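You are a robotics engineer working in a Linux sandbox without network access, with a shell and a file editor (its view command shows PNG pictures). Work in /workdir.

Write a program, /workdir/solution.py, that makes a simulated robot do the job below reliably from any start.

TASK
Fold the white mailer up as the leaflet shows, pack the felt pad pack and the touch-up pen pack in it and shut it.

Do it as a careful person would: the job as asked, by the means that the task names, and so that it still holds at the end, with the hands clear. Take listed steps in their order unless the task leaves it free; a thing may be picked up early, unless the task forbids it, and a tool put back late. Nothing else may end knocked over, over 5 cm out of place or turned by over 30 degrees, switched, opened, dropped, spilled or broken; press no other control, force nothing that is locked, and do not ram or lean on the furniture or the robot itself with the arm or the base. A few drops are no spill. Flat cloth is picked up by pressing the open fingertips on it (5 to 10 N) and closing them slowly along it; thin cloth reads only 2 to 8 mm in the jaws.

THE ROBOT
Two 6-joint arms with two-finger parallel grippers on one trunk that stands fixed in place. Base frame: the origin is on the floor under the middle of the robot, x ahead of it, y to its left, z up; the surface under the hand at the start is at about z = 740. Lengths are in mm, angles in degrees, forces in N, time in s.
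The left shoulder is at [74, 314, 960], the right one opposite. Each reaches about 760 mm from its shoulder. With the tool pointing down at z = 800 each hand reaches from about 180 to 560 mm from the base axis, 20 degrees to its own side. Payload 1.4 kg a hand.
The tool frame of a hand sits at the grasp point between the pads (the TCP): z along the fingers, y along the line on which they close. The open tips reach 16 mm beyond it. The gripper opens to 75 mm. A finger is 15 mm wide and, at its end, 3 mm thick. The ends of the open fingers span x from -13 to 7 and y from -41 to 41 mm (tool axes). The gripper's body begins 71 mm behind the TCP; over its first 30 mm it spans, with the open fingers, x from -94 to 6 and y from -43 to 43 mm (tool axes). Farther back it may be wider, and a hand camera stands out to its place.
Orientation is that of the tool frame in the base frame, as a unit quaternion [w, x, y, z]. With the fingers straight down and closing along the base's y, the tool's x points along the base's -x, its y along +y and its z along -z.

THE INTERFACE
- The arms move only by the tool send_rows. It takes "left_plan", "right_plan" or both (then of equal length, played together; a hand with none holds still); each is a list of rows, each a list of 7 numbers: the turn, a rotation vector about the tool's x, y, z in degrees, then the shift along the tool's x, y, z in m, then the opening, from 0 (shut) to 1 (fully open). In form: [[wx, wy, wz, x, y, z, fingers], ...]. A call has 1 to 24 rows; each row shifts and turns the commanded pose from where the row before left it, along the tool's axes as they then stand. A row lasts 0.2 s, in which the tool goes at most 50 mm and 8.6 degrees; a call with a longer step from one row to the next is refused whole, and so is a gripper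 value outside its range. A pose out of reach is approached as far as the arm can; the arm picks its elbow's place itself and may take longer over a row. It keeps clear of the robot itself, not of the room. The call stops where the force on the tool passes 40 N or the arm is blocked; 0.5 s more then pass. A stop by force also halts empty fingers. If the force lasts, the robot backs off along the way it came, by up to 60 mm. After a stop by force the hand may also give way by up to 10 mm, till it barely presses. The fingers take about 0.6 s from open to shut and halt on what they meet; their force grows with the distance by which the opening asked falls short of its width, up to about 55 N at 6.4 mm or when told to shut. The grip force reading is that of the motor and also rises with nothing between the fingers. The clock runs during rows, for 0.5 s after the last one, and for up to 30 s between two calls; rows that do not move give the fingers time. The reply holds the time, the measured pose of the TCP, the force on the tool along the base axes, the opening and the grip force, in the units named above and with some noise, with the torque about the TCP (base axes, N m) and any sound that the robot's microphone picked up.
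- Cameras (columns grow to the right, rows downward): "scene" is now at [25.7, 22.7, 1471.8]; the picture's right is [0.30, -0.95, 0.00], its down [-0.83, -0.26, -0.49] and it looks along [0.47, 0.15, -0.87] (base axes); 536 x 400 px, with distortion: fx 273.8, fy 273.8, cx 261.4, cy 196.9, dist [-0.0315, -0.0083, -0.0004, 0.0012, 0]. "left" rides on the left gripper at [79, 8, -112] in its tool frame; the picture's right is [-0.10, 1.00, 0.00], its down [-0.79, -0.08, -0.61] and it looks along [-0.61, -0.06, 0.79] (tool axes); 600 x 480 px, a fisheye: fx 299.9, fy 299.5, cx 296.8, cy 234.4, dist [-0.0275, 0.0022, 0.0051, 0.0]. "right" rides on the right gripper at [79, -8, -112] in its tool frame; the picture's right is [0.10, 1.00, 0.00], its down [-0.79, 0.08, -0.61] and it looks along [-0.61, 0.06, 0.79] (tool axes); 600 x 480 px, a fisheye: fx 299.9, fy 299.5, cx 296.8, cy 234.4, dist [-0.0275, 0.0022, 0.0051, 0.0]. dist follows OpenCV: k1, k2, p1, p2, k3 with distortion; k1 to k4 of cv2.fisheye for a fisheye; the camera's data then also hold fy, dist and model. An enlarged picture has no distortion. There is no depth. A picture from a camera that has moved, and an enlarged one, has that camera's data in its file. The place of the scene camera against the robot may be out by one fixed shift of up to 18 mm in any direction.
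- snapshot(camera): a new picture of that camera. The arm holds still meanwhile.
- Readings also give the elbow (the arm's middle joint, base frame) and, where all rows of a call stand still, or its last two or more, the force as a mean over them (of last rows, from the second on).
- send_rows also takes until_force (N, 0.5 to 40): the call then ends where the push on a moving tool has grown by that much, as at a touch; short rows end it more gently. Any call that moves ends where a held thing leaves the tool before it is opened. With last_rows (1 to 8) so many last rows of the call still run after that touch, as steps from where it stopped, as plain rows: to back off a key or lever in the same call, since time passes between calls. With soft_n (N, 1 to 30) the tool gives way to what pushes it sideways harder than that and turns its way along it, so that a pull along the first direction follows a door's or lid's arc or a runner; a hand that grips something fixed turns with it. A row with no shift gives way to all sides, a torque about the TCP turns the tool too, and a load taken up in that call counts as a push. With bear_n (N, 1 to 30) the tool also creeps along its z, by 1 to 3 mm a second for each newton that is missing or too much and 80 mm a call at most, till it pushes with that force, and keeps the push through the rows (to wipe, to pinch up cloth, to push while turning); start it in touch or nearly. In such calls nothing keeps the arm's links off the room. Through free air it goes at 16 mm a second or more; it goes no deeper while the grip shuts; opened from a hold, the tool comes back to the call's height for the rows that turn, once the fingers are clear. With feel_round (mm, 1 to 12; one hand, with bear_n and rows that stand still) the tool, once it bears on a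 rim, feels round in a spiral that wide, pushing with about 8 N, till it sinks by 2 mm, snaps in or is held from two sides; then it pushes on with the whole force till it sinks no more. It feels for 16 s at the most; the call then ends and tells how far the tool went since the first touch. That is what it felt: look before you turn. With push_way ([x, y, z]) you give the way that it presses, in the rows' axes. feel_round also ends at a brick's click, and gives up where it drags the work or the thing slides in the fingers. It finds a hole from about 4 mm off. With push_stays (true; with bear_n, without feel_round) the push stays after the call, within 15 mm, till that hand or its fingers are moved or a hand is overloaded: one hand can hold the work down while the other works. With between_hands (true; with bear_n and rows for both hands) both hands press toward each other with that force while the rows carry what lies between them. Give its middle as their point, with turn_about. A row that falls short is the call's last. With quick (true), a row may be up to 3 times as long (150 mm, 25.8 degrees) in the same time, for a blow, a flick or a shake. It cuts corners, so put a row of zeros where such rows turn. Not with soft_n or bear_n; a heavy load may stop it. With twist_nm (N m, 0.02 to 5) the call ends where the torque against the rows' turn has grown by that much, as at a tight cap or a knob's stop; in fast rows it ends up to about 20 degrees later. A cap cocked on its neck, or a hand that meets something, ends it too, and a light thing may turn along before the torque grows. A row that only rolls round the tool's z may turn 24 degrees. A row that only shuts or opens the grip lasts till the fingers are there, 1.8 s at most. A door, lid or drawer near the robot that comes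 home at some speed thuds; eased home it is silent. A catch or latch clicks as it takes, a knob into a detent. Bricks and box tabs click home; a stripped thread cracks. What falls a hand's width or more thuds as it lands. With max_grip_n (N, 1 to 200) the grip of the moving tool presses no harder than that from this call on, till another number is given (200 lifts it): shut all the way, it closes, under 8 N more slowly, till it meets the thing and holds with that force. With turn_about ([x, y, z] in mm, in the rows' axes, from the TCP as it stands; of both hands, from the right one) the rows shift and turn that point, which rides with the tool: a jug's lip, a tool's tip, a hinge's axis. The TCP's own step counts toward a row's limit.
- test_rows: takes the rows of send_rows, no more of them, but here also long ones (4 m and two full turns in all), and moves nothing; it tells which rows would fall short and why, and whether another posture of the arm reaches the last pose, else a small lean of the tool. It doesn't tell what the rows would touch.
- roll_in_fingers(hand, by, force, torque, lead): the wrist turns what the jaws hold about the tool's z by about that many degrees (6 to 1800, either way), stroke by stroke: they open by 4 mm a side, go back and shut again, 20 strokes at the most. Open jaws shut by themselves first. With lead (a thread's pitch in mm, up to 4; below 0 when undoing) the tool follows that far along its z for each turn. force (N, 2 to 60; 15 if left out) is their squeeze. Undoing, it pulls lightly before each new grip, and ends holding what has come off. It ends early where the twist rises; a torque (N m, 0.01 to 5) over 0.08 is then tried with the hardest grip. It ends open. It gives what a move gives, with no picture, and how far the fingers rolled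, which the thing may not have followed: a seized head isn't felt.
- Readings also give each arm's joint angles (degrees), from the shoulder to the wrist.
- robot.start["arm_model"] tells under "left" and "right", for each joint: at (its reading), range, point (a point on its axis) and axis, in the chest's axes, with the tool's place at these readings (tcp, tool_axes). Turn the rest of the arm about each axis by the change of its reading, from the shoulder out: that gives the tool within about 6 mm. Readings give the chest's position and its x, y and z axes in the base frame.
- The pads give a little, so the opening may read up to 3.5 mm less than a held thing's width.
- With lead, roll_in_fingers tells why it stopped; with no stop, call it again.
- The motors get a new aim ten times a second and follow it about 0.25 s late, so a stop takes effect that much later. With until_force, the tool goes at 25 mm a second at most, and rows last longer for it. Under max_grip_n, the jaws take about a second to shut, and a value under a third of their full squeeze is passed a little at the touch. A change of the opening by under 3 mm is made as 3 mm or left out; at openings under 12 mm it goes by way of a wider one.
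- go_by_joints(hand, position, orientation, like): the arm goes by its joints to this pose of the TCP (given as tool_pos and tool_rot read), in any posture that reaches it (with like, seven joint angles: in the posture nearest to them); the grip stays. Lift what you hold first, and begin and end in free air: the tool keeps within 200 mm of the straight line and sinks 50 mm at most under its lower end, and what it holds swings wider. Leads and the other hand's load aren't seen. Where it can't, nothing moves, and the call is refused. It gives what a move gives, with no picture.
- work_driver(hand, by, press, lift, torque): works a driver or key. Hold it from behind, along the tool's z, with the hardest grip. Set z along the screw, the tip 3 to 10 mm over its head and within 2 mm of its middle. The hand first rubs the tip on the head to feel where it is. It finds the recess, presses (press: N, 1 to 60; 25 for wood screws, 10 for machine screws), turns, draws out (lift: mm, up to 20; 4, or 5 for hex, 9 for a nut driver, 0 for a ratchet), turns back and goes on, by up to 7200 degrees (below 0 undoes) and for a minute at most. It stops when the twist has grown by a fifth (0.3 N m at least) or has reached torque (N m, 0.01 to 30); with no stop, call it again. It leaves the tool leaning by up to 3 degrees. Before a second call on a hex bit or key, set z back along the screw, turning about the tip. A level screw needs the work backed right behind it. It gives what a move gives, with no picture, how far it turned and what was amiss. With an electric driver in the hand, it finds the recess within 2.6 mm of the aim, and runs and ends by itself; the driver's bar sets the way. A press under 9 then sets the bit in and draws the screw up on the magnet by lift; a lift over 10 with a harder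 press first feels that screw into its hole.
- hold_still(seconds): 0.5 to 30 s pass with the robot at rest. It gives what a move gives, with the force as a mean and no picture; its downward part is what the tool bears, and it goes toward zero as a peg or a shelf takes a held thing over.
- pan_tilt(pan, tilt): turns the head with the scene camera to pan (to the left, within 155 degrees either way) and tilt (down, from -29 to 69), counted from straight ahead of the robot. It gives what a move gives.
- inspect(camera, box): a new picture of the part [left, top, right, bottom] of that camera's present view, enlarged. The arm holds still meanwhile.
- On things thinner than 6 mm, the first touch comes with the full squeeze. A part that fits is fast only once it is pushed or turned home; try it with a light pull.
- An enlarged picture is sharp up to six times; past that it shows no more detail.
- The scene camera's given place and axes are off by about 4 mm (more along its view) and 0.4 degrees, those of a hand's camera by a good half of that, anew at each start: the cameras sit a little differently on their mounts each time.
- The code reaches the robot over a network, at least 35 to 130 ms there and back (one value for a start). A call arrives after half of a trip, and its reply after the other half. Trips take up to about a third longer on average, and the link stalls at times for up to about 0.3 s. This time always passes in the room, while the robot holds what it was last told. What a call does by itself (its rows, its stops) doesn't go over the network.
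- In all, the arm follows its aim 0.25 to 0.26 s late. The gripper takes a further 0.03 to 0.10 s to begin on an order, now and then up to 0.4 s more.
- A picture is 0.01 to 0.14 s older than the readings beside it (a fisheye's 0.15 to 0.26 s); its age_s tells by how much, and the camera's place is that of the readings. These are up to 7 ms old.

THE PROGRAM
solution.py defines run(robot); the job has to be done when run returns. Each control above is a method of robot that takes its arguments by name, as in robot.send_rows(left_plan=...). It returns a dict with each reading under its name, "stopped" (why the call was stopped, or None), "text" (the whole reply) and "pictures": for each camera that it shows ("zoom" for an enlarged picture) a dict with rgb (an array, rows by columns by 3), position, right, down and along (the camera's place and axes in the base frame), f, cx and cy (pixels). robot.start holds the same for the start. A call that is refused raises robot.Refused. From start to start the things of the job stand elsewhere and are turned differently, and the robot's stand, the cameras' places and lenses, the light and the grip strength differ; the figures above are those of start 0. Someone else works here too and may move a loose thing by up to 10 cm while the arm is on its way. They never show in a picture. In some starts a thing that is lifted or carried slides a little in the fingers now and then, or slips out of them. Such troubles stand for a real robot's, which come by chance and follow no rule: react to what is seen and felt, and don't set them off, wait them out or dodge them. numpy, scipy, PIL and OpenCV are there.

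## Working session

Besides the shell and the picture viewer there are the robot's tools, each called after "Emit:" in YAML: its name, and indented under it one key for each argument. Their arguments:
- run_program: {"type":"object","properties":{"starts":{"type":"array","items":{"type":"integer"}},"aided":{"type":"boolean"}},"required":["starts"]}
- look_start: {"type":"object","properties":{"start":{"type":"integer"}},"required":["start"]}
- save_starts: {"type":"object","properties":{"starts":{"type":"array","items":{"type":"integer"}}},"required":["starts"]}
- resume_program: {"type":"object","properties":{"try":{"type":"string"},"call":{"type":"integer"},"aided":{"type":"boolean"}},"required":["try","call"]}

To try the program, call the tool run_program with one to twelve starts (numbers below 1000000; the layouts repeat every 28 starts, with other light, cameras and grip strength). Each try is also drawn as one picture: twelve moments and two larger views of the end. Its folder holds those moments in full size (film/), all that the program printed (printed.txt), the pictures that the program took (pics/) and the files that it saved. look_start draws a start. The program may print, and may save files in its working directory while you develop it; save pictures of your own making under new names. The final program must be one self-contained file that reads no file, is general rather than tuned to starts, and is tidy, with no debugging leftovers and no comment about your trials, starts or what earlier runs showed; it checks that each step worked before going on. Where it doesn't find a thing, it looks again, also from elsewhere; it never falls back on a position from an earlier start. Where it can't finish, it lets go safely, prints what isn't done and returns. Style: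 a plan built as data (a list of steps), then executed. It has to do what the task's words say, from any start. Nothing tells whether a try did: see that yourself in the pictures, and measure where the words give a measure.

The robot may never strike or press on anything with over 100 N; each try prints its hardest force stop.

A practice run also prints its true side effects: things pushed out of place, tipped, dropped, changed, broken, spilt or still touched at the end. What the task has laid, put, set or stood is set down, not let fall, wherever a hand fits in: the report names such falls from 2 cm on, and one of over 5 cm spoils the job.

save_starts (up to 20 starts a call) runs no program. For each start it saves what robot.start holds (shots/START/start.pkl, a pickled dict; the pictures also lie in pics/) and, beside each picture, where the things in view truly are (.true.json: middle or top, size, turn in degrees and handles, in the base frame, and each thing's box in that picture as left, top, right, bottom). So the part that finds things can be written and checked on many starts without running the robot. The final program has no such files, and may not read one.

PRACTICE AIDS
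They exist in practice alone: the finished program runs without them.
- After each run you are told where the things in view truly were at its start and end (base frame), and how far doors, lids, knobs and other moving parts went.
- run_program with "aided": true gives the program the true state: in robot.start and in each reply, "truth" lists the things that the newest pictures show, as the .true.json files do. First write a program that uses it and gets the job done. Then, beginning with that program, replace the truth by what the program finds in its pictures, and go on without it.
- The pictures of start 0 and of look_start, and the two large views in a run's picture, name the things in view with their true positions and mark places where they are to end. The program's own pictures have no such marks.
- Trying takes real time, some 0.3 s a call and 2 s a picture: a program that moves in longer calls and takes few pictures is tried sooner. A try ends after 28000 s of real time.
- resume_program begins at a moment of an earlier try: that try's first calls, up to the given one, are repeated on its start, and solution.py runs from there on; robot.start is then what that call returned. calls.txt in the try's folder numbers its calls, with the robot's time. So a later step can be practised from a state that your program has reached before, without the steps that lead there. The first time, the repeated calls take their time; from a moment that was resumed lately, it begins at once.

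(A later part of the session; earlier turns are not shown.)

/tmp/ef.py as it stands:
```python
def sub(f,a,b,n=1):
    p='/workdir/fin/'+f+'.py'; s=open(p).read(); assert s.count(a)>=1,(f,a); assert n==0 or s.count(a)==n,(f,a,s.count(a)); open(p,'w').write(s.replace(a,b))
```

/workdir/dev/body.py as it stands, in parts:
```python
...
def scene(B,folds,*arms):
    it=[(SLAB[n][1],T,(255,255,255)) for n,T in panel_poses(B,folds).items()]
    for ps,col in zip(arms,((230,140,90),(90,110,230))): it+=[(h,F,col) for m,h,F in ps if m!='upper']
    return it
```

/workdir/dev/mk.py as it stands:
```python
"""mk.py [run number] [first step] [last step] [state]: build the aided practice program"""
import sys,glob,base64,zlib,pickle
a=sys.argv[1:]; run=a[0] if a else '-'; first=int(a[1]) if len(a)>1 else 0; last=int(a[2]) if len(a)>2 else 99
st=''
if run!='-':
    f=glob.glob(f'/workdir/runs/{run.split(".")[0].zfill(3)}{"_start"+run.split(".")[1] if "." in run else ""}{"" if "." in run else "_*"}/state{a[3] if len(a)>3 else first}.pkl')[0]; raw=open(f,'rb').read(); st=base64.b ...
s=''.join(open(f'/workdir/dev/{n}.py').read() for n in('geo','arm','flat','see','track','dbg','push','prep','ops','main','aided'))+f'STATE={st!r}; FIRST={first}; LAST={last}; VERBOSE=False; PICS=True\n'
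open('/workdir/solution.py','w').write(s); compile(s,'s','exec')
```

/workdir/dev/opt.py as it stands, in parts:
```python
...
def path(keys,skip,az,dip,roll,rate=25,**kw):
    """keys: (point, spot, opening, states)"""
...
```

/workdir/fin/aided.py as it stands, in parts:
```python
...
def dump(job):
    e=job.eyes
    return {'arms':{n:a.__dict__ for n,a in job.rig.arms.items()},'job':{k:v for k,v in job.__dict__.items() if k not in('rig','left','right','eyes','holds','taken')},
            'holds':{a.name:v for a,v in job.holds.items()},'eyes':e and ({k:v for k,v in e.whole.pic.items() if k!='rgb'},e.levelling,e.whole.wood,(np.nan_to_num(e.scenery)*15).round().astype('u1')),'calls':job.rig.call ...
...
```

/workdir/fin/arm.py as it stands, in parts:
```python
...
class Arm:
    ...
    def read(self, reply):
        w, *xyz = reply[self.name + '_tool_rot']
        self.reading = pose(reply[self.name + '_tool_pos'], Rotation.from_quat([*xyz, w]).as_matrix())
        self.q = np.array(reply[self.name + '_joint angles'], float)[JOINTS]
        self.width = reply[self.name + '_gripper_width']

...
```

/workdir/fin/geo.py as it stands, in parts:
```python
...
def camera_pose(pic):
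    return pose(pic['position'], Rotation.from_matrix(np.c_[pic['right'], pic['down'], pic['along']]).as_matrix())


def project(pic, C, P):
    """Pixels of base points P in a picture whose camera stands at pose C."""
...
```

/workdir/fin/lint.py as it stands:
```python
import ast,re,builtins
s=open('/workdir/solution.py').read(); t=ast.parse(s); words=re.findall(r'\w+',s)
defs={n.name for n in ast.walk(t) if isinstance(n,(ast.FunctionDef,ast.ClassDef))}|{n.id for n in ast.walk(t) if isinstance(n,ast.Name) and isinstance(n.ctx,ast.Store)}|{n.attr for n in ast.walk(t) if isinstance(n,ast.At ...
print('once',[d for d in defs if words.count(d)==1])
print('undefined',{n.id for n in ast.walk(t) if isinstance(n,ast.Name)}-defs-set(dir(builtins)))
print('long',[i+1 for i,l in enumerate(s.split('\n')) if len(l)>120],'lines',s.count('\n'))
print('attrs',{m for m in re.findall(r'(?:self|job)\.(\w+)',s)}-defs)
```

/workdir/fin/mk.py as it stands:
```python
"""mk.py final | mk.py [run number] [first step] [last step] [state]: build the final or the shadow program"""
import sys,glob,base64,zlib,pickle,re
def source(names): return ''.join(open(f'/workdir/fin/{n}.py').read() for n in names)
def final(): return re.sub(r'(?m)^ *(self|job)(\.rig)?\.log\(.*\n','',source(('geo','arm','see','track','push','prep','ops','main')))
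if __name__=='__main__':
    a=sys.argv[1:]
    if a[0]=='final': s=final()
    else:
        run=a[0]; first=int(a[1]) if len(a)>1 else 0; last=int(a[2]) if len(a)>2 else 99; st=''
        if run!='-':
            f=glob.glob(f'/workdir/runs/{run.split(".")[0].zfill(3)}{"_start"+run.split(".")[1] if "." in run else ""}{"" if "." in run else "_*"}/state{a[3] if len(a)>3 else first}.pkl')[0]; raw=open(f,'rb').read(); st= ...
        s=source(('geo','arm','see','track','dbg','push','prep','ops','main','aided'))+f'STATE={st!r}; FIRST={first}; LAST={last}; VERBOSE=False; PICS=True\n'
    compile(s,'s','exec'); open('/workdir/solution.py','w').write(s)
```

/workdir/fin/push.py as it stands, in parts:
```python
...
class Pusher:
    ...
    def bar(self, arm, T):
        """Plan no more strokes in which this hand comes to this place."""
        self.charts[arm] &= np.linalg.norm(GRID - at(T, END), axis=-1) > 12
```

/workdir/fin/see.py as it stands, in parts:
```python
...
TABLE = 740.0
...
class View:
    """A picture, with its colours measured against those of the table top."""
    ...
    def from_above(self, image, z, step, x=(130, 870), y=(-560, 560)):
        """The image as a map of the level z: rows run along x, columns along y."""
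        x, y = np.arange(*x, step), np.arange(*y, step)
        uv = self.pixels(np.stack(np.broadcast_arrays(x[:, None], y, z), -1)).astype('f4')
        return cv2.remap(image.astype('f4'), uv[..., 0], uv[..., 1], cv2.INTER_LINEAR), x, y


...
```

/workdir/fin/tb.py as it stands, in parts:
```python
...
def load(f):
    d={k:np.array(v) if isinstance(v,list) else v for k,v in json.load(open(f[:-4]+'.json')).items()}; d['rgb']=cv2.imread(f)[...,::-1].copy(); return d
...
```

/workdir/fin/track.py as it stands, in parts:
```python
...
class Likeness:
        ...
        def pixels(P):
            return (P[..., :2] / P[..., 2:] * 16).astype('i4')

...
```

View /tmp/m.png

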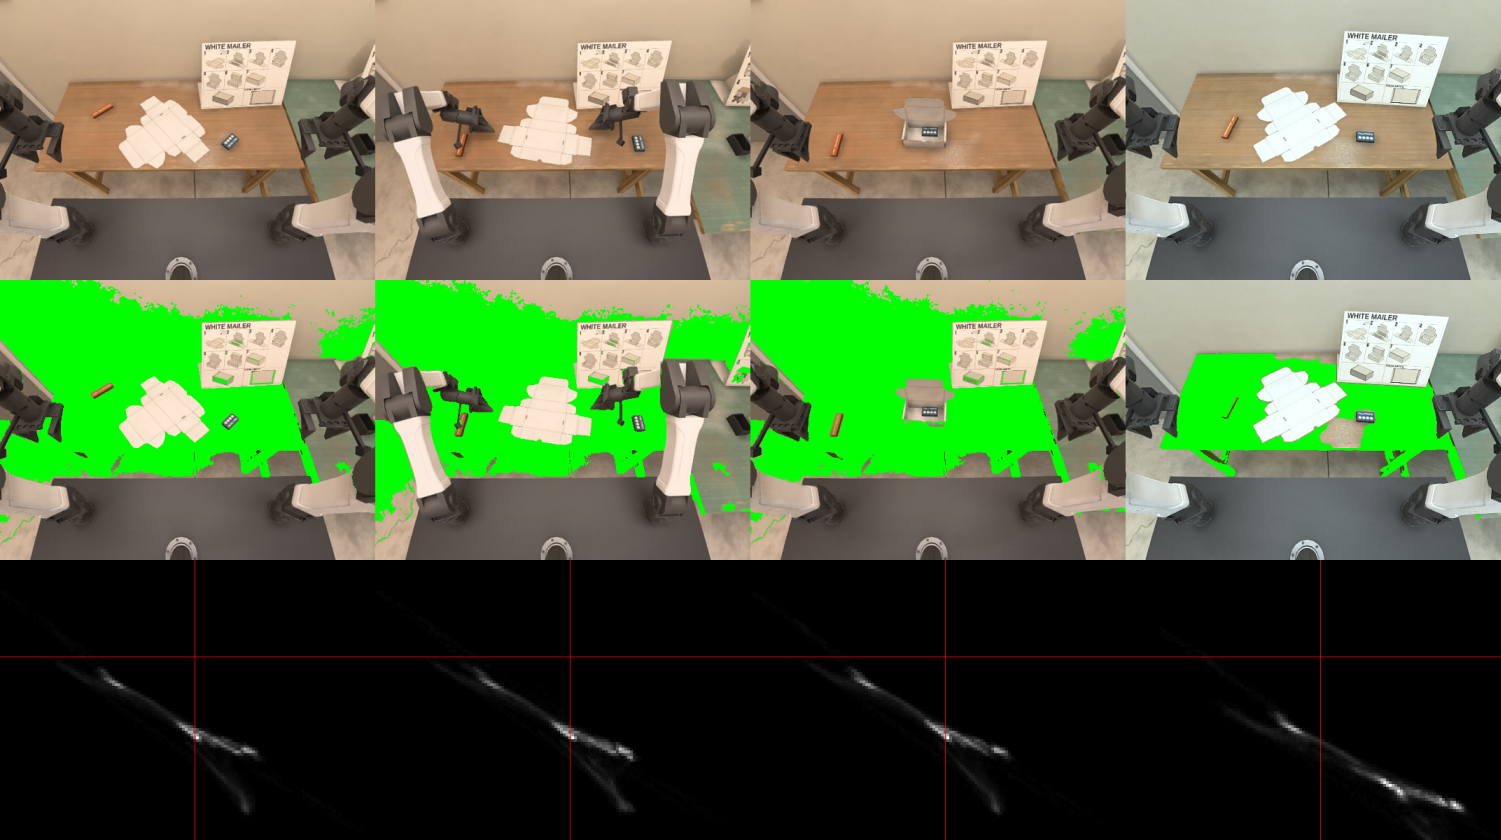

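```bash
cd /workdir && cat > /tmp/f4.py <<'E'
import sys; sys.path.insert(0,'/workdir/fin')
from rep import *
from multiprocessing import Pool
def old(rgb):
    r,g,b=c=rgb.reshape(-1,3)[::7].T
    return np.median(c.T[(r>90)&(b<.72*r)&(g>.66*r)],0)
def new(rgb,p=12,k=1.2):
    c=rgb.reshape(-1,3)[::7]; r,g,b=c.T
    c=c[(r>90)&(g>.66*r)]; q=c[:,2]/c[:,0]
    s=q<=np.percentile(q,p)
    for _ in range(3): s=q<k*np.median(q[s])
    return np.median(c[s],0)
def one(d):
    run=os.path.basename(d); out={}
    for kind in ('scene','left','right'):
        fs=sorted(glob.glob(f'{d}/pics/*_{kind}.png')); R=[]
        for f in fs[::max(1,len(fs)//40)]:
            rgb=cv2.GaussianBlur(cv2.imread(f)[...,::-1].astype('f4'),(0,0),.7); o,n=old(rgb),new(rgb)
            R.append([int(os.path.basename(f)[:3]),o[2]/o[0],n[2]/n[0],n[0]/o[0],n[1]/n[0]])
        out[kind]=np.array(R)
    return run,out
if __name__=='__main__':
    ds=[d for d in sorted(glob.glob('/workdir/runs/13[89]_*')+glob.glob('/workdir/runs/141_*')) if os.path.isdir(d+'/pics')]
    import pickle; res=Pool(6).map(one,ds); pickle.dump(res,open('/tmp/wood.pkl','wb'))
    for run,out in res:
        print(run[4:].ljust(9),' | '.join(f"{np.median(R[:,2]):.2f} o {R[:,1].min():.2f}-{R[:,1].max():.2f} n {R[:,2].min():.2f}-{R[:,2].max():.2f} r {R[:,3].min():.2f}-{R[:,3].max():.2f}" for R in out.values()))
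E
time python /tmp/f4.py; sed -n 155,200p fin/prep.py
```

```text
start72   0.57 o 0.57-0.57 n 0.57-0.57 r 1.00-1.00 | 0.54 o 0.53-0.57 n 0.53-0.56 r 0.99-1.01 | 0.55 o 0.54-0.61 n 0.53-0.62 r 0.96-1.00
start75   0.60 o 0.60-0.61 n 0.60-0.61 r 1.00-1.00 | 0.64 o 0.62-0.66 n 0.62-0.67 r 1.00-1.01 | 0.67 o 0.64-0.66 n 0.65-0.82 r 0.99-1.08
start76   0.58 o 0.58-0.59 n 0.58-0.59 r 1.00-1.00 | 0.54 o 0.52-0.58 n 0.51-0.58 r 0.99-1.01 | 0.59 o 0.57-0.64 n 0.57-0.81 r 0.97-1.18
start77   0.55 o 0.56-0.57 n 0.54-0.55 r 1.00-1.01 | 0.56 o 0.55-0.59 n 0.51-0.59 r 1.00-1.03 | 0.58 o 0.56-0.63 n 0.56-0.68 r 0.96-1.04
start78   0.61 o 0.61-0.62 n 0.61-0.62 r 1.00-1.00 | 0.62 o 0.60-0.65 n 0.60-0.65 r 1.00-1.00 | 0.66 o 0.63-0.66 n 0.63-0.70 r 1.00-1.07
start79   0.57 o 0.57-0.58 n 0.57-0.57 r 1.00-1.04 | 0.60 o 0.57-0.61 n 0.55-0.61 r 1.00-1.01 | 0.56 o 0.55-0.63 n 0.55-0.63 r 0.89-1.01
start80   0.57 o 0.57-0.57 n 0.56-0.57 r 1.00-1.01 | 0.63 o 0.61-0.66 n 0.61-0.66 r 1.00-1.00 | 0.65 o 0.59-0.66 n 0.59-0.72 r 0.97-1.03
start81   0.56 o 0.56-0.57 n 0.56-0.56 r 1.00-1.01 | 0.61 o 0.57-0.63 n 0.57-0.63 r 1.00-1.00 | 0.61 o 0.60-0.65 n 0.60-0.76 r 0.98-1.08
start82   0.57 o 0.57-0.58 n 0.57-0.58 r 1.00-1.02 | 0.60 o 0.59-0.63 n 0.59-0.63 r 1.00-1.01 | 0.61 o 0.59-0.63 n 0.59-0.68 r 1.00-1.05
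start83   0.55 o 0.55-0.56 n 0.54-0.55 r 0.98-1.00 | 0.52 o 0.51-0.56 n 0.51-0.54 r 0.96-1.01 | 0.58 o 0.57-0.65 n 0.57-0.68 r 0.97-1.04
start84   0.61 o 0.61-0.62 n 0.61-0.62 r 1.00-1.00 | 0.62 o 0.60-0.64 n 0.60-0.65 r 0.99-1.00 | 0.61 o 0.59-0.64 n 0.59-0.86 r 1.00-1.17
start85   0.53 o 0.55-0.56 n 0.52-0.53 r 0.97-0.99 | 0.52 o 0.50-0.63 n 0.50-0.54 r 0.98-1.01 | 0.54 o 0.53-0.70 n 0.52-0.56 r 0.79-1.01
start86   0.53 o 0.54-0.56 n 0.53-0.54 r 0.99-1.00 | 0.52 o 0.51-0.58 n 0.51-0.55 r 0.98-1.03 | 0.55 o 0.54-0.64 n 0.53-0.67 r 0.95-1.03
start87   0.59 o 0.58-0.59 n 0.58-0.59 r 1.00-1.00 | 0.64 o 0.62-0.66 n 0.62-0.66 r 0.99-1.00 | 0.57 o 0.56-0.62 n 0.56-0.62 r 0.93-1.01
start88   0.59 o 0.58-0.60 n 0.58-0.60 r 1.00-1.00 | 0.57 o 0.56-0.59 n 0.56-0.59 r 0.99-1.01 | 0.52 o 0.51-0.62 n 0.50-0.58 r 0.88-1.00
start89   0.57 o 0.57-0.58 n 0.56-0.57 r 1.00-1.01 | 0.57 o 0.56-0.60 n 0.54-0.60 r 1.00-1.01 | 0.57 o 0.56-0.62 n 0.56-0.68 r 0.96-1.03
start90   0.65 o 0.64-0.65 n 0.64-0.65 r 0.99-0.99 | 0.64 o 0.62-0.65 n 0.62-0.65 r 0.99-1.00 | 0.68 o 0.64-0.68 n 0.65-0.86 r 0.98-1.12
start91   0.54 o 0.54-0.55 n 0.54-0.54 r 1.00-1.01 | 0.57 o 0.55-0.59 n 0.55-0.59 r 1.00-1.00 | 0.60 o 0.59-0.61 n 0.59-0.61 r 1.00-1.00
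start92   0.60 o 0.59-0.61 n 0.59-0.61 r 1.00-1.00 | 0.59 o 0.57-0.61 n 0.57-0.61 r 1.00-1.00 | 0.59 o 0.58-0.63 n 0.58-0.64 r 0.99-1.04
start93   0.59 o 0.58-0.59 n 0.58-0.59 r 1.00-1.00 | 0.53 o 0.52-0.56 n 0.51-0.55 r 1.00-1.01 | 0.59 o 0.57-0.65 n 0.57-0.69 r 0.99-1.05
start94   0.61 o 0.61-0.62 n 0.61-0.62 r 1.00-1.00 | 0.67 o 0.64-0.68 n 0.64-0.68 r 1.00-1.01 | 0.62 o 0.61-0.64 n 0.61-0.64 r 1.00-1.00
start95   0.57 o 0.57-0.58 n 0.57-0.57 r 1.00-1.01 | 0.57 o 0.56-0.60 n 0.56-0.60 r 0.99-1.00 | 0.62 o 0.60-0.65 n 0.60-0.74 r 1.00-1.09
start96   0.57 o 0.57-0.59 n 0.57-0.58 r 1.00-1.01 | 0.59 o 0.57-0.61 n 0.57-0.61 r 0.99-1.00 | 0.59 o 0.57-0.64 n 0.56-0.66 r 0.92-1.02
start97   0.61 o 0.61-0.63 n 0.61-0.63 r 0.99-1.00 | 0.63 o 0.61-0.64 n 0.61-0.64 r 1.00-1.00 | 0.59 o 0.58-0.65 n 0.57-0.71 r 0.99-1.06
start100  0.54 o 0.54-0.55 n 0.54-0.55 r 1.00-1.00 | 0.58 o 0.56-0.61 n 0.56-0.61 r 0.99-1.00 | 0.60 o 0.59-0.63 n 0.59-0.67 r 0.99-1.03
start101  0.57 o 0.57-0.58 n 0.57-0.58 r 1.00-1.00 | 0.60 o 0.58-0.63 n 0.58-0.63 r 1.00-1.00 | 0.61 o 0.59-0.64 n 0.59-0.66 r 1.00-1.05
start102  0.63 o 0.62-0.63 n 0.62-0.63 r 0.99-1.00 | 0.65 o 0.59-0.67 n 0.59-0.67 r 0.85-1.01 | 0.65 o 0.62-0.65 n 0.62-0.67 r 0.96-1.02
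start103  0.57 o 0.57-0.58 n 0.57-0.58 r 1.00-1.01 | 0.56 o 0.55-0.58 n 0.55-0.57 r 1.00-1.00 | 0.60 o 0.59-0.64 n 0.59-0.75 r 0.99-1.07
start104  0.51 o 0.53-0.68 n 0.50-0.51 r 0.92-0.98 | 0.48 o 0.49-0.59 n 0.47-0.51 r 0.90-1.02 | 0.59 o 0.59-0.64 n 0.58-0.76 r 0.99-1.12
start105  0.65 o 0.64-0.65 n 0.64-0.65 r 0.99-1.00 | 0.57 o 0.56-0.61 n 0.55-0.61 r 1.00-1.01 | 0.57 o 0.56-0.64 n 0.55-0.68 r 0.96-1.03
start108  0.62 o 0.61-0.62 n 0.61-0.63 r 0.99-1.00 | 0.62 o 0.58-0.63 n 0.58-0.64 r 1.00-1.00 | 0.63 o 0.61-0.66 n 0.57-0.77 r 1.00-1.11
start118  0.56 o 0.56-0.57 n 0.55-0.56 r 0.99-1.00 | 0.52 o 0.51-0.54 n 0.50-0.53 r 0.98-1.00 | 0.58 o 0.57-0.64 n 0.56-0.63 r 0.95-1.09
start122  0.59 o 0.59-0.60 n 0.59-0.60 r 1.00-1.00 | 0.60 o 0.59-0.64 n 0.59-0.64 r 1.00-1.00 | 0.63 o 0.61-0.65 n 0.61-0.67 r 0.99-1.05
start144  0.58 o 0.58-0.59 n 0.58-0.59 r 1.00-1.00 | 0.58 o 0.57-0.61 n 0.57-0.61 r 1.00-1.00 | 0.63 o 0.62-0.65 n 0.62-0.67 r 1.00-1.04
start98   0.59 o 0.59-0.60 n 0.59-0.60 r 1.00-1.00 | 0.63 o 0.62-0.66 n 0.62-0.66 r 1.00-1.01 | 0.65 o 0.63-0.67 n 0.64-0.75 r 0.99-1.07
start99   0.60 o 0.60-0.61 n 0.60-0.61 r 1.00-1.00 | 0.60 o 0.59-0.62 n 0.59-0.62 r 1.00-1.00 | 0.61 o 0.58-0.64 n 0.58-0.64 r 1.00-1.02
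        shift = np.abs(at(self.box, EDGE_POINT) - at(blank, EDGE_POINT)).max()
        if shift > 2 or any(len(arm.sightings) < len(old) + 4 for arm, (old, _) in kept.items()):
            for arm in kept:
                (arm.sightings, arm.errors), arm.local = kept[arm], np.zeros(6)
            raise Trouble('the hand cameras did not see the mailer lying still')
        self.calibrations += 1

    def hand_view(self, arm):
        pic = self.rig.snapshot(arm)
        return View(pic, arm.now @ arm.mount)

    def views(self, arm):
        """Pictures of the table, from more and more places."""
        yield self.eyes.wide()
        for aside in (420, 520, 320):
            self.clear_view(aside=aside)
            yield self.eyes.wide()
            yield from map(self.hand_view, (arm, self.other(arm)))
        yield from map(self.eyes.glance, (30 * arm.side, -30 * arm.side))

    def find_pack(self, name, arm):
        for view in self.views(arm):
            pack = spot_pack(view, name)
            if pack is not None:
                self.packs[name] = pack
                return pack
        raise Trouble(f'the {name} is not to be seen')

    def best_way(self, arm, ways):
        """Of these lists of poses, the first that stays well off the joints' stops and the leaflet, or the best."""
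        best = (3, None)
        for way in ways:
            ease = self.ease(arm, [raised(way[0], 70), *way, raised(way[-1], 70)])
            best = max(best, (ease, way), key=lambda option: option[0])
            if ease > 18:
                break
        return best[1]

    def pull_in(self, arm, pack):
        """Draw a pack that lies too far off toward the shoulder, with the fingertips on its top."""
        away = unit((pack[:3, 3] - arm.points[0]) * [1, 1, 0])
        R = tool(np.degrees(np.arctan2(away[1], away[0])), 46)
        T = tips_at([*pack[:2, 3], TABLE + 17], R, lowest(R, 0))
        self.travel({arm: nudge(T, [*away[:2] * -40, 70, 0, 0, 0])})
        self.go(arm, (raised(T, 25), 16))
        near = pose(-away * 90) @ T
real	0m17.703s
user	0m31.835s
sys	0m2.666s
```

```bash
cd /workdir && grep -n "hand_view" fin/*.py && sed -i 's/c=c\[(r>90)&(g>.66\*r)\]/c=c[(r>90)\&(g>.66*r)\&(b<.74*r)]/' /tmp/f4.py && python /tmp/f4.py >/dev/null && python - <<'E'
import pickle,numpy as np
res=pickle.load(open('/tmp/wood.pkl','rb'))
for kind in ('scene','left','right'):
    A=[];bad=[]
    for run,out in res:
        R=out[kind]; m=np.median(R[:,2]); A.append(np.c_[R[:,1]/m,R[:,2]/m,R[:,3],R[:,4]])
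        bad+=[(run,int(r[0]),round(r[1]/m,2),round(r[2]/m,2),round(r[3],2)) for r in R if r[2]/m<.94 or r[3]<.93]
    A=np.vstack(A); print(kind,len(A)); print(np.percentile(A,[0,1,10,50,90,99,100],axis=0).T.round(3)); print(bad[:30])
E
```

```text
fin/prep.py:162:    def hand_view(self, arm):
fin/prep.py:172:            yield from map(self.hand_view, (arm, self.other(arm)))
fin/prep.py:214:                seen = spot_pack(self.hand_view(arm), name)
fin/prep.py:232:        still = spot_pack(self.hand_view(arm), name)
fin/same.py:15:    Job.find_blank=lambda s,*a,**k:0; Job.find_pack=lambda s,n,a:s.packs[n]; Job.pack_in_hand_view=lambda s,a,n:s.packs[n]; Job.hand_view=lambda s,a:0; g['spot_pack']=lambda v,n:job.packs[n]
scene 916
[[0.979 0.983 0.997 1.004 1.031 1.245 1.348]
 [0.978 0.981 0.996 1.    1.006 1.016 1.028]
 [0.923 0.962 0.993 1.    1.004 1.01  1.037]
 [0.725 0.728 0.749 0.791 0.817 0.85  0.851]]
[('141_start104', 134, np.float64(1.33), np.float64(0.99), np.float64(0.93)), ('141_start104', 147, np.float64(1.32), np.float64(0.99), np.float64(0.93)), ('141_start104', 170, np.float64(1.34), np.float64(1.01), np.float64(0.92)), ('141_start104', 194, np.float64(1.34), np.float64(1.0), np.float64(0.92))]
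left 813
[[0.914 0.965 0.983 1.002 1.038 1.202 1.225]
 [0.779 0.939 0.98  1.    1.025 1.055 1.078]
 [0.68  0.934 0.997 1.    1.003 1.02  1.03 ]
 [0.698 0.702 0.753 0.797 0.826 0.868 0.877]]
[('138_start76', 220, np.float64(0.97), np.float64(0.94), np.float64(0.99)), ('138_start77', 137, np.float64(0.98), np.float64(0.92), np.float64(1.01)), ('138_start77', 153, np.float64(0.98), np.float64(0.92), np.float64(1.02)), ('138_start77', 165, np.float64(0.99), np.float64(0.9), np.float64(1.03)), ('138_start79', 155, np.float64(0.96), np.float64(0.93), np.float64(1.01)), ('138_start81', 84, np.float64(0.93), np.float64(0.93), np.float64(1.0)), ('139_start96', 196, np.float64(1.02), np.float64(0.85), np.float64(0.82)), ('141_start102', 173, np.float64(1.01), np.float64(0.78), np.float64(0.68)), ('141_start102', 241, np.float64(0.91), np.float64(0.91), np.float64(1.0)), ('141_start104', 66, np.float64(1.07), np.float64(0.99), np.float64(0.93)), ('141_start104', 88, np.float64(1.18), np.float64(0.99), np.float64(0.9)), ('141_start104', 140, np.float64(1.05), np.float64(0.98), np.float64(0.91)), ('141_start104', 151, np.float64(1.07), np.float64(0.99), np.float64(0.92)), ('141_start104', 176, np.float64(1.06), np.float64(0.98), np.float64(0.91))]
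right 819
[[0.924 0.964 0.983 1.002 1.048 1.169 1.292]
 [0.702 0.765 0.976 1.    1.036 1.108 1.169]
 [0.605 0.787 0.979 1.    1.006 1.025 1.071]
 [0.718 0.722 0.769 0.805 0.837 0.85  0.859]]
[('138_start77', 191, np.float64(1.01), np.float64(0.7), np.float64(0.74)), ('138_start79', 132, np.float64(1.03), np.float64(1.03), np.float64(0.89)), ('138_start79', 186, np.float64(1.13), np.float64(0.75), np.float64(0.88)), ('138_start80', 186, np.float64(0.92), np.float64(0.93), np.float64(1.0)), ('138_start80', 275, np.float64(1.01), np.float64(0.88), np.float64(0.97)), ('138_start85', 17, np.float64(1.24), np.float64(0.98), np.float64(0.93)), ('138_start85', 203, np.float64(1.16), np.float64(0.75), np.float64(0.87)), ('138_start85', 243, np.float64(1.29), np.float64(1.0), np.float64(0.82)), ('138_start85', 282, np.float64(1.29), np.float64(1.02), np.float64(0.79)), ('139_start87', 202, np.float64(1.05), np.float64(1.03), np.float64(0.93)), ('139_start88', 63, np.float64(1.13), np.float64(0.97), np.float64(0.9)), ('139_start88', 86, np.float64(1.21), np.float64(0.99), np.float64(0.88)), ('139_start88', 106, np.float64(1.01), np.float64(0.97), np.float64(0.92)), ('139_start88', 399, np.float64(0.99), np.float64(0.98), np.float64(0.93)), ('139_start88', 441, np.float64(0.99), np.float64(0.97), np.float64(0.91)), ('139_start91', 230, np.float64(1.0), np.float64(0.78), np.float64(0.73)), ('139_start96', 178, np.float64(1.01), np.float64(1.0), np.float64(0.91)), ('141_start102', 29, np.float64(1.0), np.float64(0.75), np.float64(0.62)), ('141_start102', 195, np.float64(1.01), np.float64(0.75), np.float64(0.78)), ('141_start102', 218, np.float64(1.01), np.float64(0.76), np.float64(0.71)), ('141_start102', 278, np.float64(1.0), np.float64(0.78), np.float64(0.77)), ('141_start102', 294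, np.float64(1.0), np.float64(0.77), np.float64(0.87)), ('141_start102', 322, np.float64(1.0), np.float64(0.74), np.float64(0.6)), ('141_start102', 576, np.float64(0.99), np.float64(0.86), np.float64(0.79)), ('141_start105', 166, np.float64(1.0), np.float64(0.77), np.float64(0.69)), ('141_start108', 134, np.float64(1.0), np.float64(0.74), np.float64(1.01)), ('141_start108', 151, np.float64(1.04), np.float64(0.78), np.float64(1.01)), ('141_start108', 164, np.float64(0.99), np.float64(0.9), np.float64(1.07)), ('141_start108', 211, np.float64(0.98), np.float64(0.88), np.float64(1.03))]
```

```bash
cd /workdir && cat > /tmp/f5.py <<'E'
import glob,os,cv2,numpy as np,pickle
from multiprocessing import Pool
def old(c):
    r,g,b=c.T
    return np.median(c[(r>90)&(b<.72*r)&(g>.66*r)],0)
def new(c,p,k,cap,it):
    r,g,b=c.T
    c=c[(r>90)&(g>.66*r)&(b<cap*r)]; q=c[:,2]/c[:,0]
    t=np.percentile(q,p)
    for _ in range(it): s=q<k*t; t=np.median(q[s])
    return np.median(c[s],0)
V=[None,(12,1.2,.74,3),(20,1.2,.74,1),(20,1.25,.74,1),(20,1.25,.74,2),(25,1.2,.74,1),(25,1.25,.74,2),(20,1.25,.76,2),(15,1.25,.76,2),(20,1.2,.76,2),(25,1.2,.76,2),(15,1.25,.78,2)]
def one(d):
    out={}
    for kind in ('scene','left','right'):
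        fs=sorted(glob.glob(f'{d}/pics/*_{kind}.png')); C=[cv2.GaussianBlur(cv2.imread(f)[...,::-1].astype('f4'),(0,0),.7).reshape(-1,3)[::21] for f in fs[::max(1,len(fs)//20)]]
        m=np.median([(lambda w:w[2]/w[0])(new(c,12,1.2,2,3)) for c in C])
        for name,t in ((kind,m),)+((('red',.46),('blue',.70)) if kind=='scene' else ()):
            gain=np.array([(m/t)**.5,1,(t/m)**.5])
            out[name]=[[(lambda w:w[2]/w[0]/t)(old(cc) if v is None else new(cc,*v)) for v in V] for cc in (np.minimum(c*gain,255) for c in C)]
    return out
if __name__=='__main__':
    ds=[d for d in sorted(glob.glob('/workdir/runs/13[89]_*')+glob.glob('/workdir/runs/141_*')) if os.path.isdir(d+'/pics')]
    res=Pool(6).map(one,ds)
    for i,v in enumerate(V):
        s=str(v).ljust(22)
        for k in res[0]:
            A=np.vstack([r[k] for r in res])[:,i]; s+=f' | {k} {A.min():.2f} {A.max():.2f} lo{(A<.92).sum():3d} hi{(A>1.08).sum():3d}'
        print(s)
E
python /tmp/f5.py; sed -n 205,240p fin/prep.py
```

```text
None                   | scene 0.73 1.35 lo 24 hi 21 | red 1.02 1.47 lo  0 hi808 | blue 0.81 1.00 lo 18 hi  0 | left 0.91 1.23 lo  1 hi 33 | right 0.91 1.28 lo  1 hi 31
(12, 1.2, 0.74, 3)     | scene 0.73 1.03 lo 24 hi  0 | red 0.98 1.39 lo  0 hi  9 | blue 0.73 1.01 lo 24 hi  0 | left 0.78 1.08 lo  5 hi  0 | right 0.74 1.19 lo  4 hi 22
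(20, 1.2, 0.74, 1)     | scene 0.73 1.38 lo 24 hi  2 | red 1.00 1.47 lo  0 hi189 | blue 0.73 1.01 lo 20 hi  0 | left 0.78 1.07 lo  7 hi  0 | right 0.86 1.16 lo  3 hi  6
(20, 1.25, 0.74, 1)    | scene 0.73 1.38 lo 24 hi  2 | red 1.00 1.47 lo  0 hi250 | blue 0.73 1.01 lo 16 hi  0 | left 0.78 1.08 lo  4 hi  0 | right 0.88 1.16 lo  3 hi 19
(20, 1.25, 0.74, 2)    | scene 0.73 1.38 lo 24 hi  2 | red 1.00 1.47 lo  0 hi285 | blue 0.73 1.01 lo 12 hi  0 | left 0.77 1.10 lo  3 hi  3 | right 0.92 1.24 lo  1 hi 31
(25, 1.2, 0.74, 1)     | scene 0.73 1.38 lo 24 hi  3 | red 1.00 1.47 lo  0 hi496 | blue 0.73 1.01 lo  6 hi  0 | left 0.78 1.09 lo  4 hi  1 | right 0.88 1.18 lo  3 hi 17
(25, 1.25, 0.74, 2)    | scene 0.73 1.38 lo 24 hi  3 | red 1.00 1.47 lo  0 hi561 | blue 0.73 1.01 lo  5 hi  0 | left 0.90 1.27 lo  2 hi  4 | right 0.92 1.31 lo  1 hi 35
(20, 1.25, 0.76, 2)    | scene 0.73 1.38 lo 24 hi  2 | red 1.00 1.47 lo  0 hi397 | blue 0.73 1.02 lo  6 hi  0 | left 0.78 1.39 lo  2 hi  4 | right 0.92 1.29 lo  0 hi 47
(15, 1.25, 0.76, 2)    | scene 0.73 1.38 lo 24 hi  1 | red 0.99 1.47 lo  0 hi120 | blue 0.73 1.02 lo 22 hi  0 | left 0.78 1.10 lo  2 hi  2 | right 0.92 1.24 lo  0 hi 40
(20, 1.2, 0.76, 2)     | scene 0.73 1.38 lo 24 hi  2 | red 0.99 1.47 lo  0 hi324 | blue 0.73 1.02 lo  8 hi  0 | left 0.78 1.39 lo  4 hi  1 | right 0.90 1.22 lo  2 hi 25
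(25, 1.2, 0.76, 2)     | scene 0.73 1.38 lo 24 hi  3 | red 1.00 1.47 lo  0 hi632 | blue 0.73 1.02 lo  5 hi  0 | left 0.78 1.39 lo  4 hi  2 | right 0.90 1.32 lo  2 hi 38
(15, 1.25, 0.78, 2)    | scene 0.73 1.39 lo 24 hi  2 | red 0.99 1.46 lo  0 hi231 | blue 0.73 1.02 lo 19 hi  0 | left 0.78 1.10 lo  2 hi  3 | right 0.92 1.25 lo  0 hi 58
        pack, width, confirmed = self.find_pack(name, arm), PACKS[name][1], False
        for _ in range(6):
            way = self.best_way(arm, ways(pack))
            if way is None:
                self.pull_in(arm, pack)
                seen = None
            else:
                self.travel({arm: raised(way[0], 70)})
                self.go(arm, OPENING, rest=1)
                seen = spot_pack(self.hand_view(arm), name)
                if seen is None and confirmed:
                    # Glare can hide a pack from the hand's camera; the head's has seen it here twice.
                    seen = pack
            if seen is None:
                self.clear_view(arm)
                before, pack = pack, self.find_pack(name, arm)
                confirmed = np.linalg.norm(gap(before, pack)[0]) < 6
                continue
            swing = wrap(2 * (heading(seen) - heading(pack))) / 2
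            if np.linalg.norm(gap(pack, seen)[0]) < 15 and abs(swing) < 8:
                break
            pack = seen
        else:
            raise Trouble(f'the {name} cannot be reached')
        self.log('seen %s' % np.r_[gap(pack, seen)[0][:2], swing])
        grasp = slid(pack, [*gap(pack, seen)[0][:2], swing]) @ inv(pack) @ way[0]
        self.go(arm, raised(grasp, 26), speed=8, rest=1)
        still = spot_pack(self.hand_view(arm), name)
        self.log('still %s' % (still is not None and gap(seen, still)[0][:2]))
        shift = gap(seen, seen if still is None else still)[0]
        if 8 < np.linalg.norm(shift) < 35:
            grasp = pose(shift) @ grasp
            self.go(arm, raised(grasp, 26), speed=8, rest=1)
        if np.linalg.norm(shift) < 35:
            self.go(arm, min(OPENING, width + 26), grasp, speed=8, rest=1)
            self.log('lag %s' % gap(grasp, arm.now)[0])
```

```bash
cd /workdir && cat > /tmp/f6.py <<'E'
import sys; sys.path.insert(0,'/workdir/fin')
from rep import *
from multiprocessing import Pool
def old(c,limit=.72):
    r,g,b=c.T
    return np.median(c[(r>90)&(b<limit*r)&(g>.66*r)],0)
def new(c,t,p,k,cap):
    t=t[t[:,0]>90]; q=np.append(t[:,2]/t[:,0],1)
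    return old(c,min(cap,k*np.percentile(q,p))) if len(t)>300 else old(c,cap)
V=[None,(35,1.22,.72),(35,1.22,.75),(25,1.22,.75),(25,1.25,.75),(25,1.25,.72),(20,1.25,.74),(25,1.2,.74)]
def one(d):
    out={}; run=os.path.basename(d)
    for kind in ('scene','left','right'):
        fs=sorted(glob.glob(f'{d}/pics/*_{kind}.png')); C=[]
        for f in fs[1::max(1,len(fs)//20)]:
            pic=load(run,int(os.path.basename(f)[:3]),kind); rgb=cv2.GaussianBlur(pic['rgb'].astype('f4'),(0,0),.7)
            v=View(pic,camera_pose(pic),np.ones(3)); C.append((rgb.reshape(-1,3)[::21],v.from_above(rgb,TABLE,8.,(330,650),(-480,480))[0].reshape(-1,3)))
        m=np.median([(lambda w:w[2]/w[0])(new(c,t,25,1.22,.74)) for c,t in C])
        for name,t in ((kind,m),)+((('red',.46),('blue',.70)) if kind=='scene' else ()):
            gain=np.array([(m/t)**.5,1,(t/m)**.5]); out[name]=[]
            for c,tt in C:
                c,tt=np.minimum(c*gain,255),np.minimum(tt*gain,255); o=old(c)
                out[name].append([(lambda w:(w[2]/w[0]/t,w[0]/o[0]))(o if v is None else new(c,tt,*v)) for v in V])
    return out
if __name__=='__main__':
    ds=[d for d in sorted(glob.glob('/workdir/runs/13[89]_*')+glob.glob('/workdir/runs/141_*')) if os.path.isdir(d+'/pics')]
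    res=Pool(6).map(one,ds)
    for i,v in enumerate(V):
        s=str(v).ljust(17)
        for k in res[0]:
            A,B=np.vstack([r[k] for r in res])[:,i].T; s+=f' | {k} {A.min():.2f} {A.max():.2f} lo{(A<.92).sum():2d} hi{(A>1.08).sum():3d} r{B.min():.2f}'
        print(s)
E
python /tmp/f6.py
```

```text
None              | scene 0.98 1.34 lo 0 hi 19 r1.00 | red 1.24 1.47 lo 0 hi798 r1.00 | blue 0.96 1.00 lo 0 hi  0 r1.00 | left 0.91 1.23 lo 1 hi 30 r1.00 | right 0.92 1.28 lo 1 hi 35 r1.00
(35, 1.22, 0.72)  | scene 0.98 1.11 lo 0 hi  1 r0.93 | red 0.98 1.47 lo 0 hi 40 r0.81 | blue 0.96 1.00 lo 0 hi  0 r1.00 | left 0.91 1.18 lo 1 hi  2 r0.90 | right 0.92 1.28 lo 1 hi 18 r0.88
(35, 1.22, 0.75)  | scene 0.98 1.13 lo 0 hi  2 r0.93 | red 0.98 1.47 lo 0 hi 40 r0.81 | blue 0.97 1.02 lo 0 hi  0 r0.98 | left 0.92 1.18 lo 0 hi  6 r0.90 | right 0.93 1.32 lo 0 hi 26 r0.88
(25, 1.22, 0.75)  | scene 0.98 1.04 lo 0 hi  0 r0.92 | red 0.98 1.37 lo 0 hi  2 r0.81 | blue 0.97 1.02 lo 0 hi  0 r0.98 | left 0.92 1.09 lo 0 hi  2 r0.90 | right 0.93 1.13 lo 0 hi  8 r0.79
(25, 1.25, 0.75)  | scene 0.98 1.04 lo 0 hi  0 r0.92 | red 0.98 1.37 lo 0 hi  7 r0.81 | blue 0.97 1.02 lo 0 hi  0 r0.98 | left 0.92 1.13 lo 0 hi  3 r0.90 | right 0.93 1.13 lo 0 hi 15 r0.79
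(25, 1.25, 0.72)  | scene 0.98 1.04 lo 0 hi  0 r0.92 | red 0.98 1.38 lo 0 hi  7 r0.81 | blue 0.96 1.00 lo 0 hi  0 r1.00 | left 0.91 1.08 lo 1 hi  1 r0.90 | right 0.92 1.11 lo 1 hi  9 r0.79
(20, 1.25, 0.74)  | scene 0.98 1.03 lo 0 hi  0 r0.92 | red 0.98 1.37 lo 0 hi  1 r0.81 | blue 0.97 1.01 lo 0 hi  0 r0.98 | left 0.92 1.11 lo 1 hi  2 r0.90 | right 0.92 1.10 lo 0 hi  8 r0.79
(25, 1.2, 0.74)   | scene 0.98 1.03 lo 0 hi  0 r0.92 | red 0.98 1.38 lo 0 hi  2 r0.81 | blue 0.97 1.01 lo 0 hi  0 r0.98 | left 0.92 1.08 lo 1 hi  0 r0.90 | right 0.92 1.11 lo 0 hi  5 r0.79
```

```bash
cd /workdir && python - <<'E'
import sys; sys.path.insert(0,'/tmp')
from ef import sub
sub('see','''        if wood is None:
            r, g, b = colours = rgb.reshape(-1, 3)[::7].T
            wood = np.median(colours.T[(r > 90) & (b < .72 * r) & (g > .66 * r)], 0)
        self.wood = wood
        self.r, self.g, self.b = np.moveaxis(rgb / wood, -1, 0)
''','''        self.wood = self.wood_colour(rgb) if wood is None else wood
        self.r, self.g, self.b = np.moveaxis(rgb / self.wood, -1, 0)
''')
sub('see','''    def pixels(self, P):
        return project(self.pic, self.camera, P)
''','''    def pixels(self, P):
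        return project(self.pic, self.camera, P)

    def wood_colour(self, rgb):
        """The table top's colour. Warm light turns the room as brown, so what lies at the table's place sets the bar."""
        ahead = self.from_above(rgb, TABLE, 8., (330, 650), (-480, 480))[0]
        r, _, b = ahead[ahead[..., 0] > 90].T
        bluest = min(.74, 1.22 * np.percentile(b / r, 25)) if len(r) > 300 else .72
        r, g, b = colours = rgb.reshape(-1, 3)[::7].T
        return np.median(colours.T[(r > 90) & (b < bluest * r) & (g > .66 * r)], 0)
''')
E
python fin/mk.py final && python fin/lint.py; ls shots | wc -l; ls shots/0 shots/0/pics; python - <<'E'
import json,glob
print(open(glob.glob('/workdir/shots/0/pics/*scene.true.json')[0]).read()[:900])
E
```

```text
once []
undefined set()
long [543] lines 2110
attrs set()
14
shots/0:
pics
start.pkl

shots/0/pics:
000_left.json
000_left.png
000_left.true.json
000_right.json
000_right.png
000_right.true.json
000_scene.json
000_scene.png
000_scene.true.json
{"time_s": 0.0, "things": [{"name": "white mailer", "centre": [427.0, 117.0, 741.0], "size": [186.0, 103.0, 3.0], "yaw": -70.0, "tilt": 0, "foot_top_z": [740.0, 743.0], "box": [244, 180, 307, 211]}, {"name": "felt pad pack", "centre": [539.0, -166.0, 748.0], "size": [75.0, 45.0, 17.0], "yaw": 150.0, "tilt": 0, "foot_top_z": [740.0, 757.0], "box": [358, 174, 385, 201]}, {"name": "white mailer inside", "top": [431.0, 118.0, 743.0], "size": [142.0, 76.0], "yaw": -70.0}, {"name": "touch-up pen pack", "centre": [549.0, 361.0, 748.0], "size": [115.0, 28.0, 17.0], "yaw": 42.0, "tilt": 0, "foot_top_z": [740.0, 757.0], "box": [205, 132, 225, 161]}, {"name": "white mailer left inner wall", "centre": [364.0, 292.0, 741.0], "handles": [[357.0, 312.0, 741.0]], "moves": "turns", "axis": [0.94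, 0.33, 0.0], "pivot": [374.0, 266.0, 741.0], "now": -0.0, "shut_open": [90.0, 0.0], "box": [203, 183, 223, 211
```

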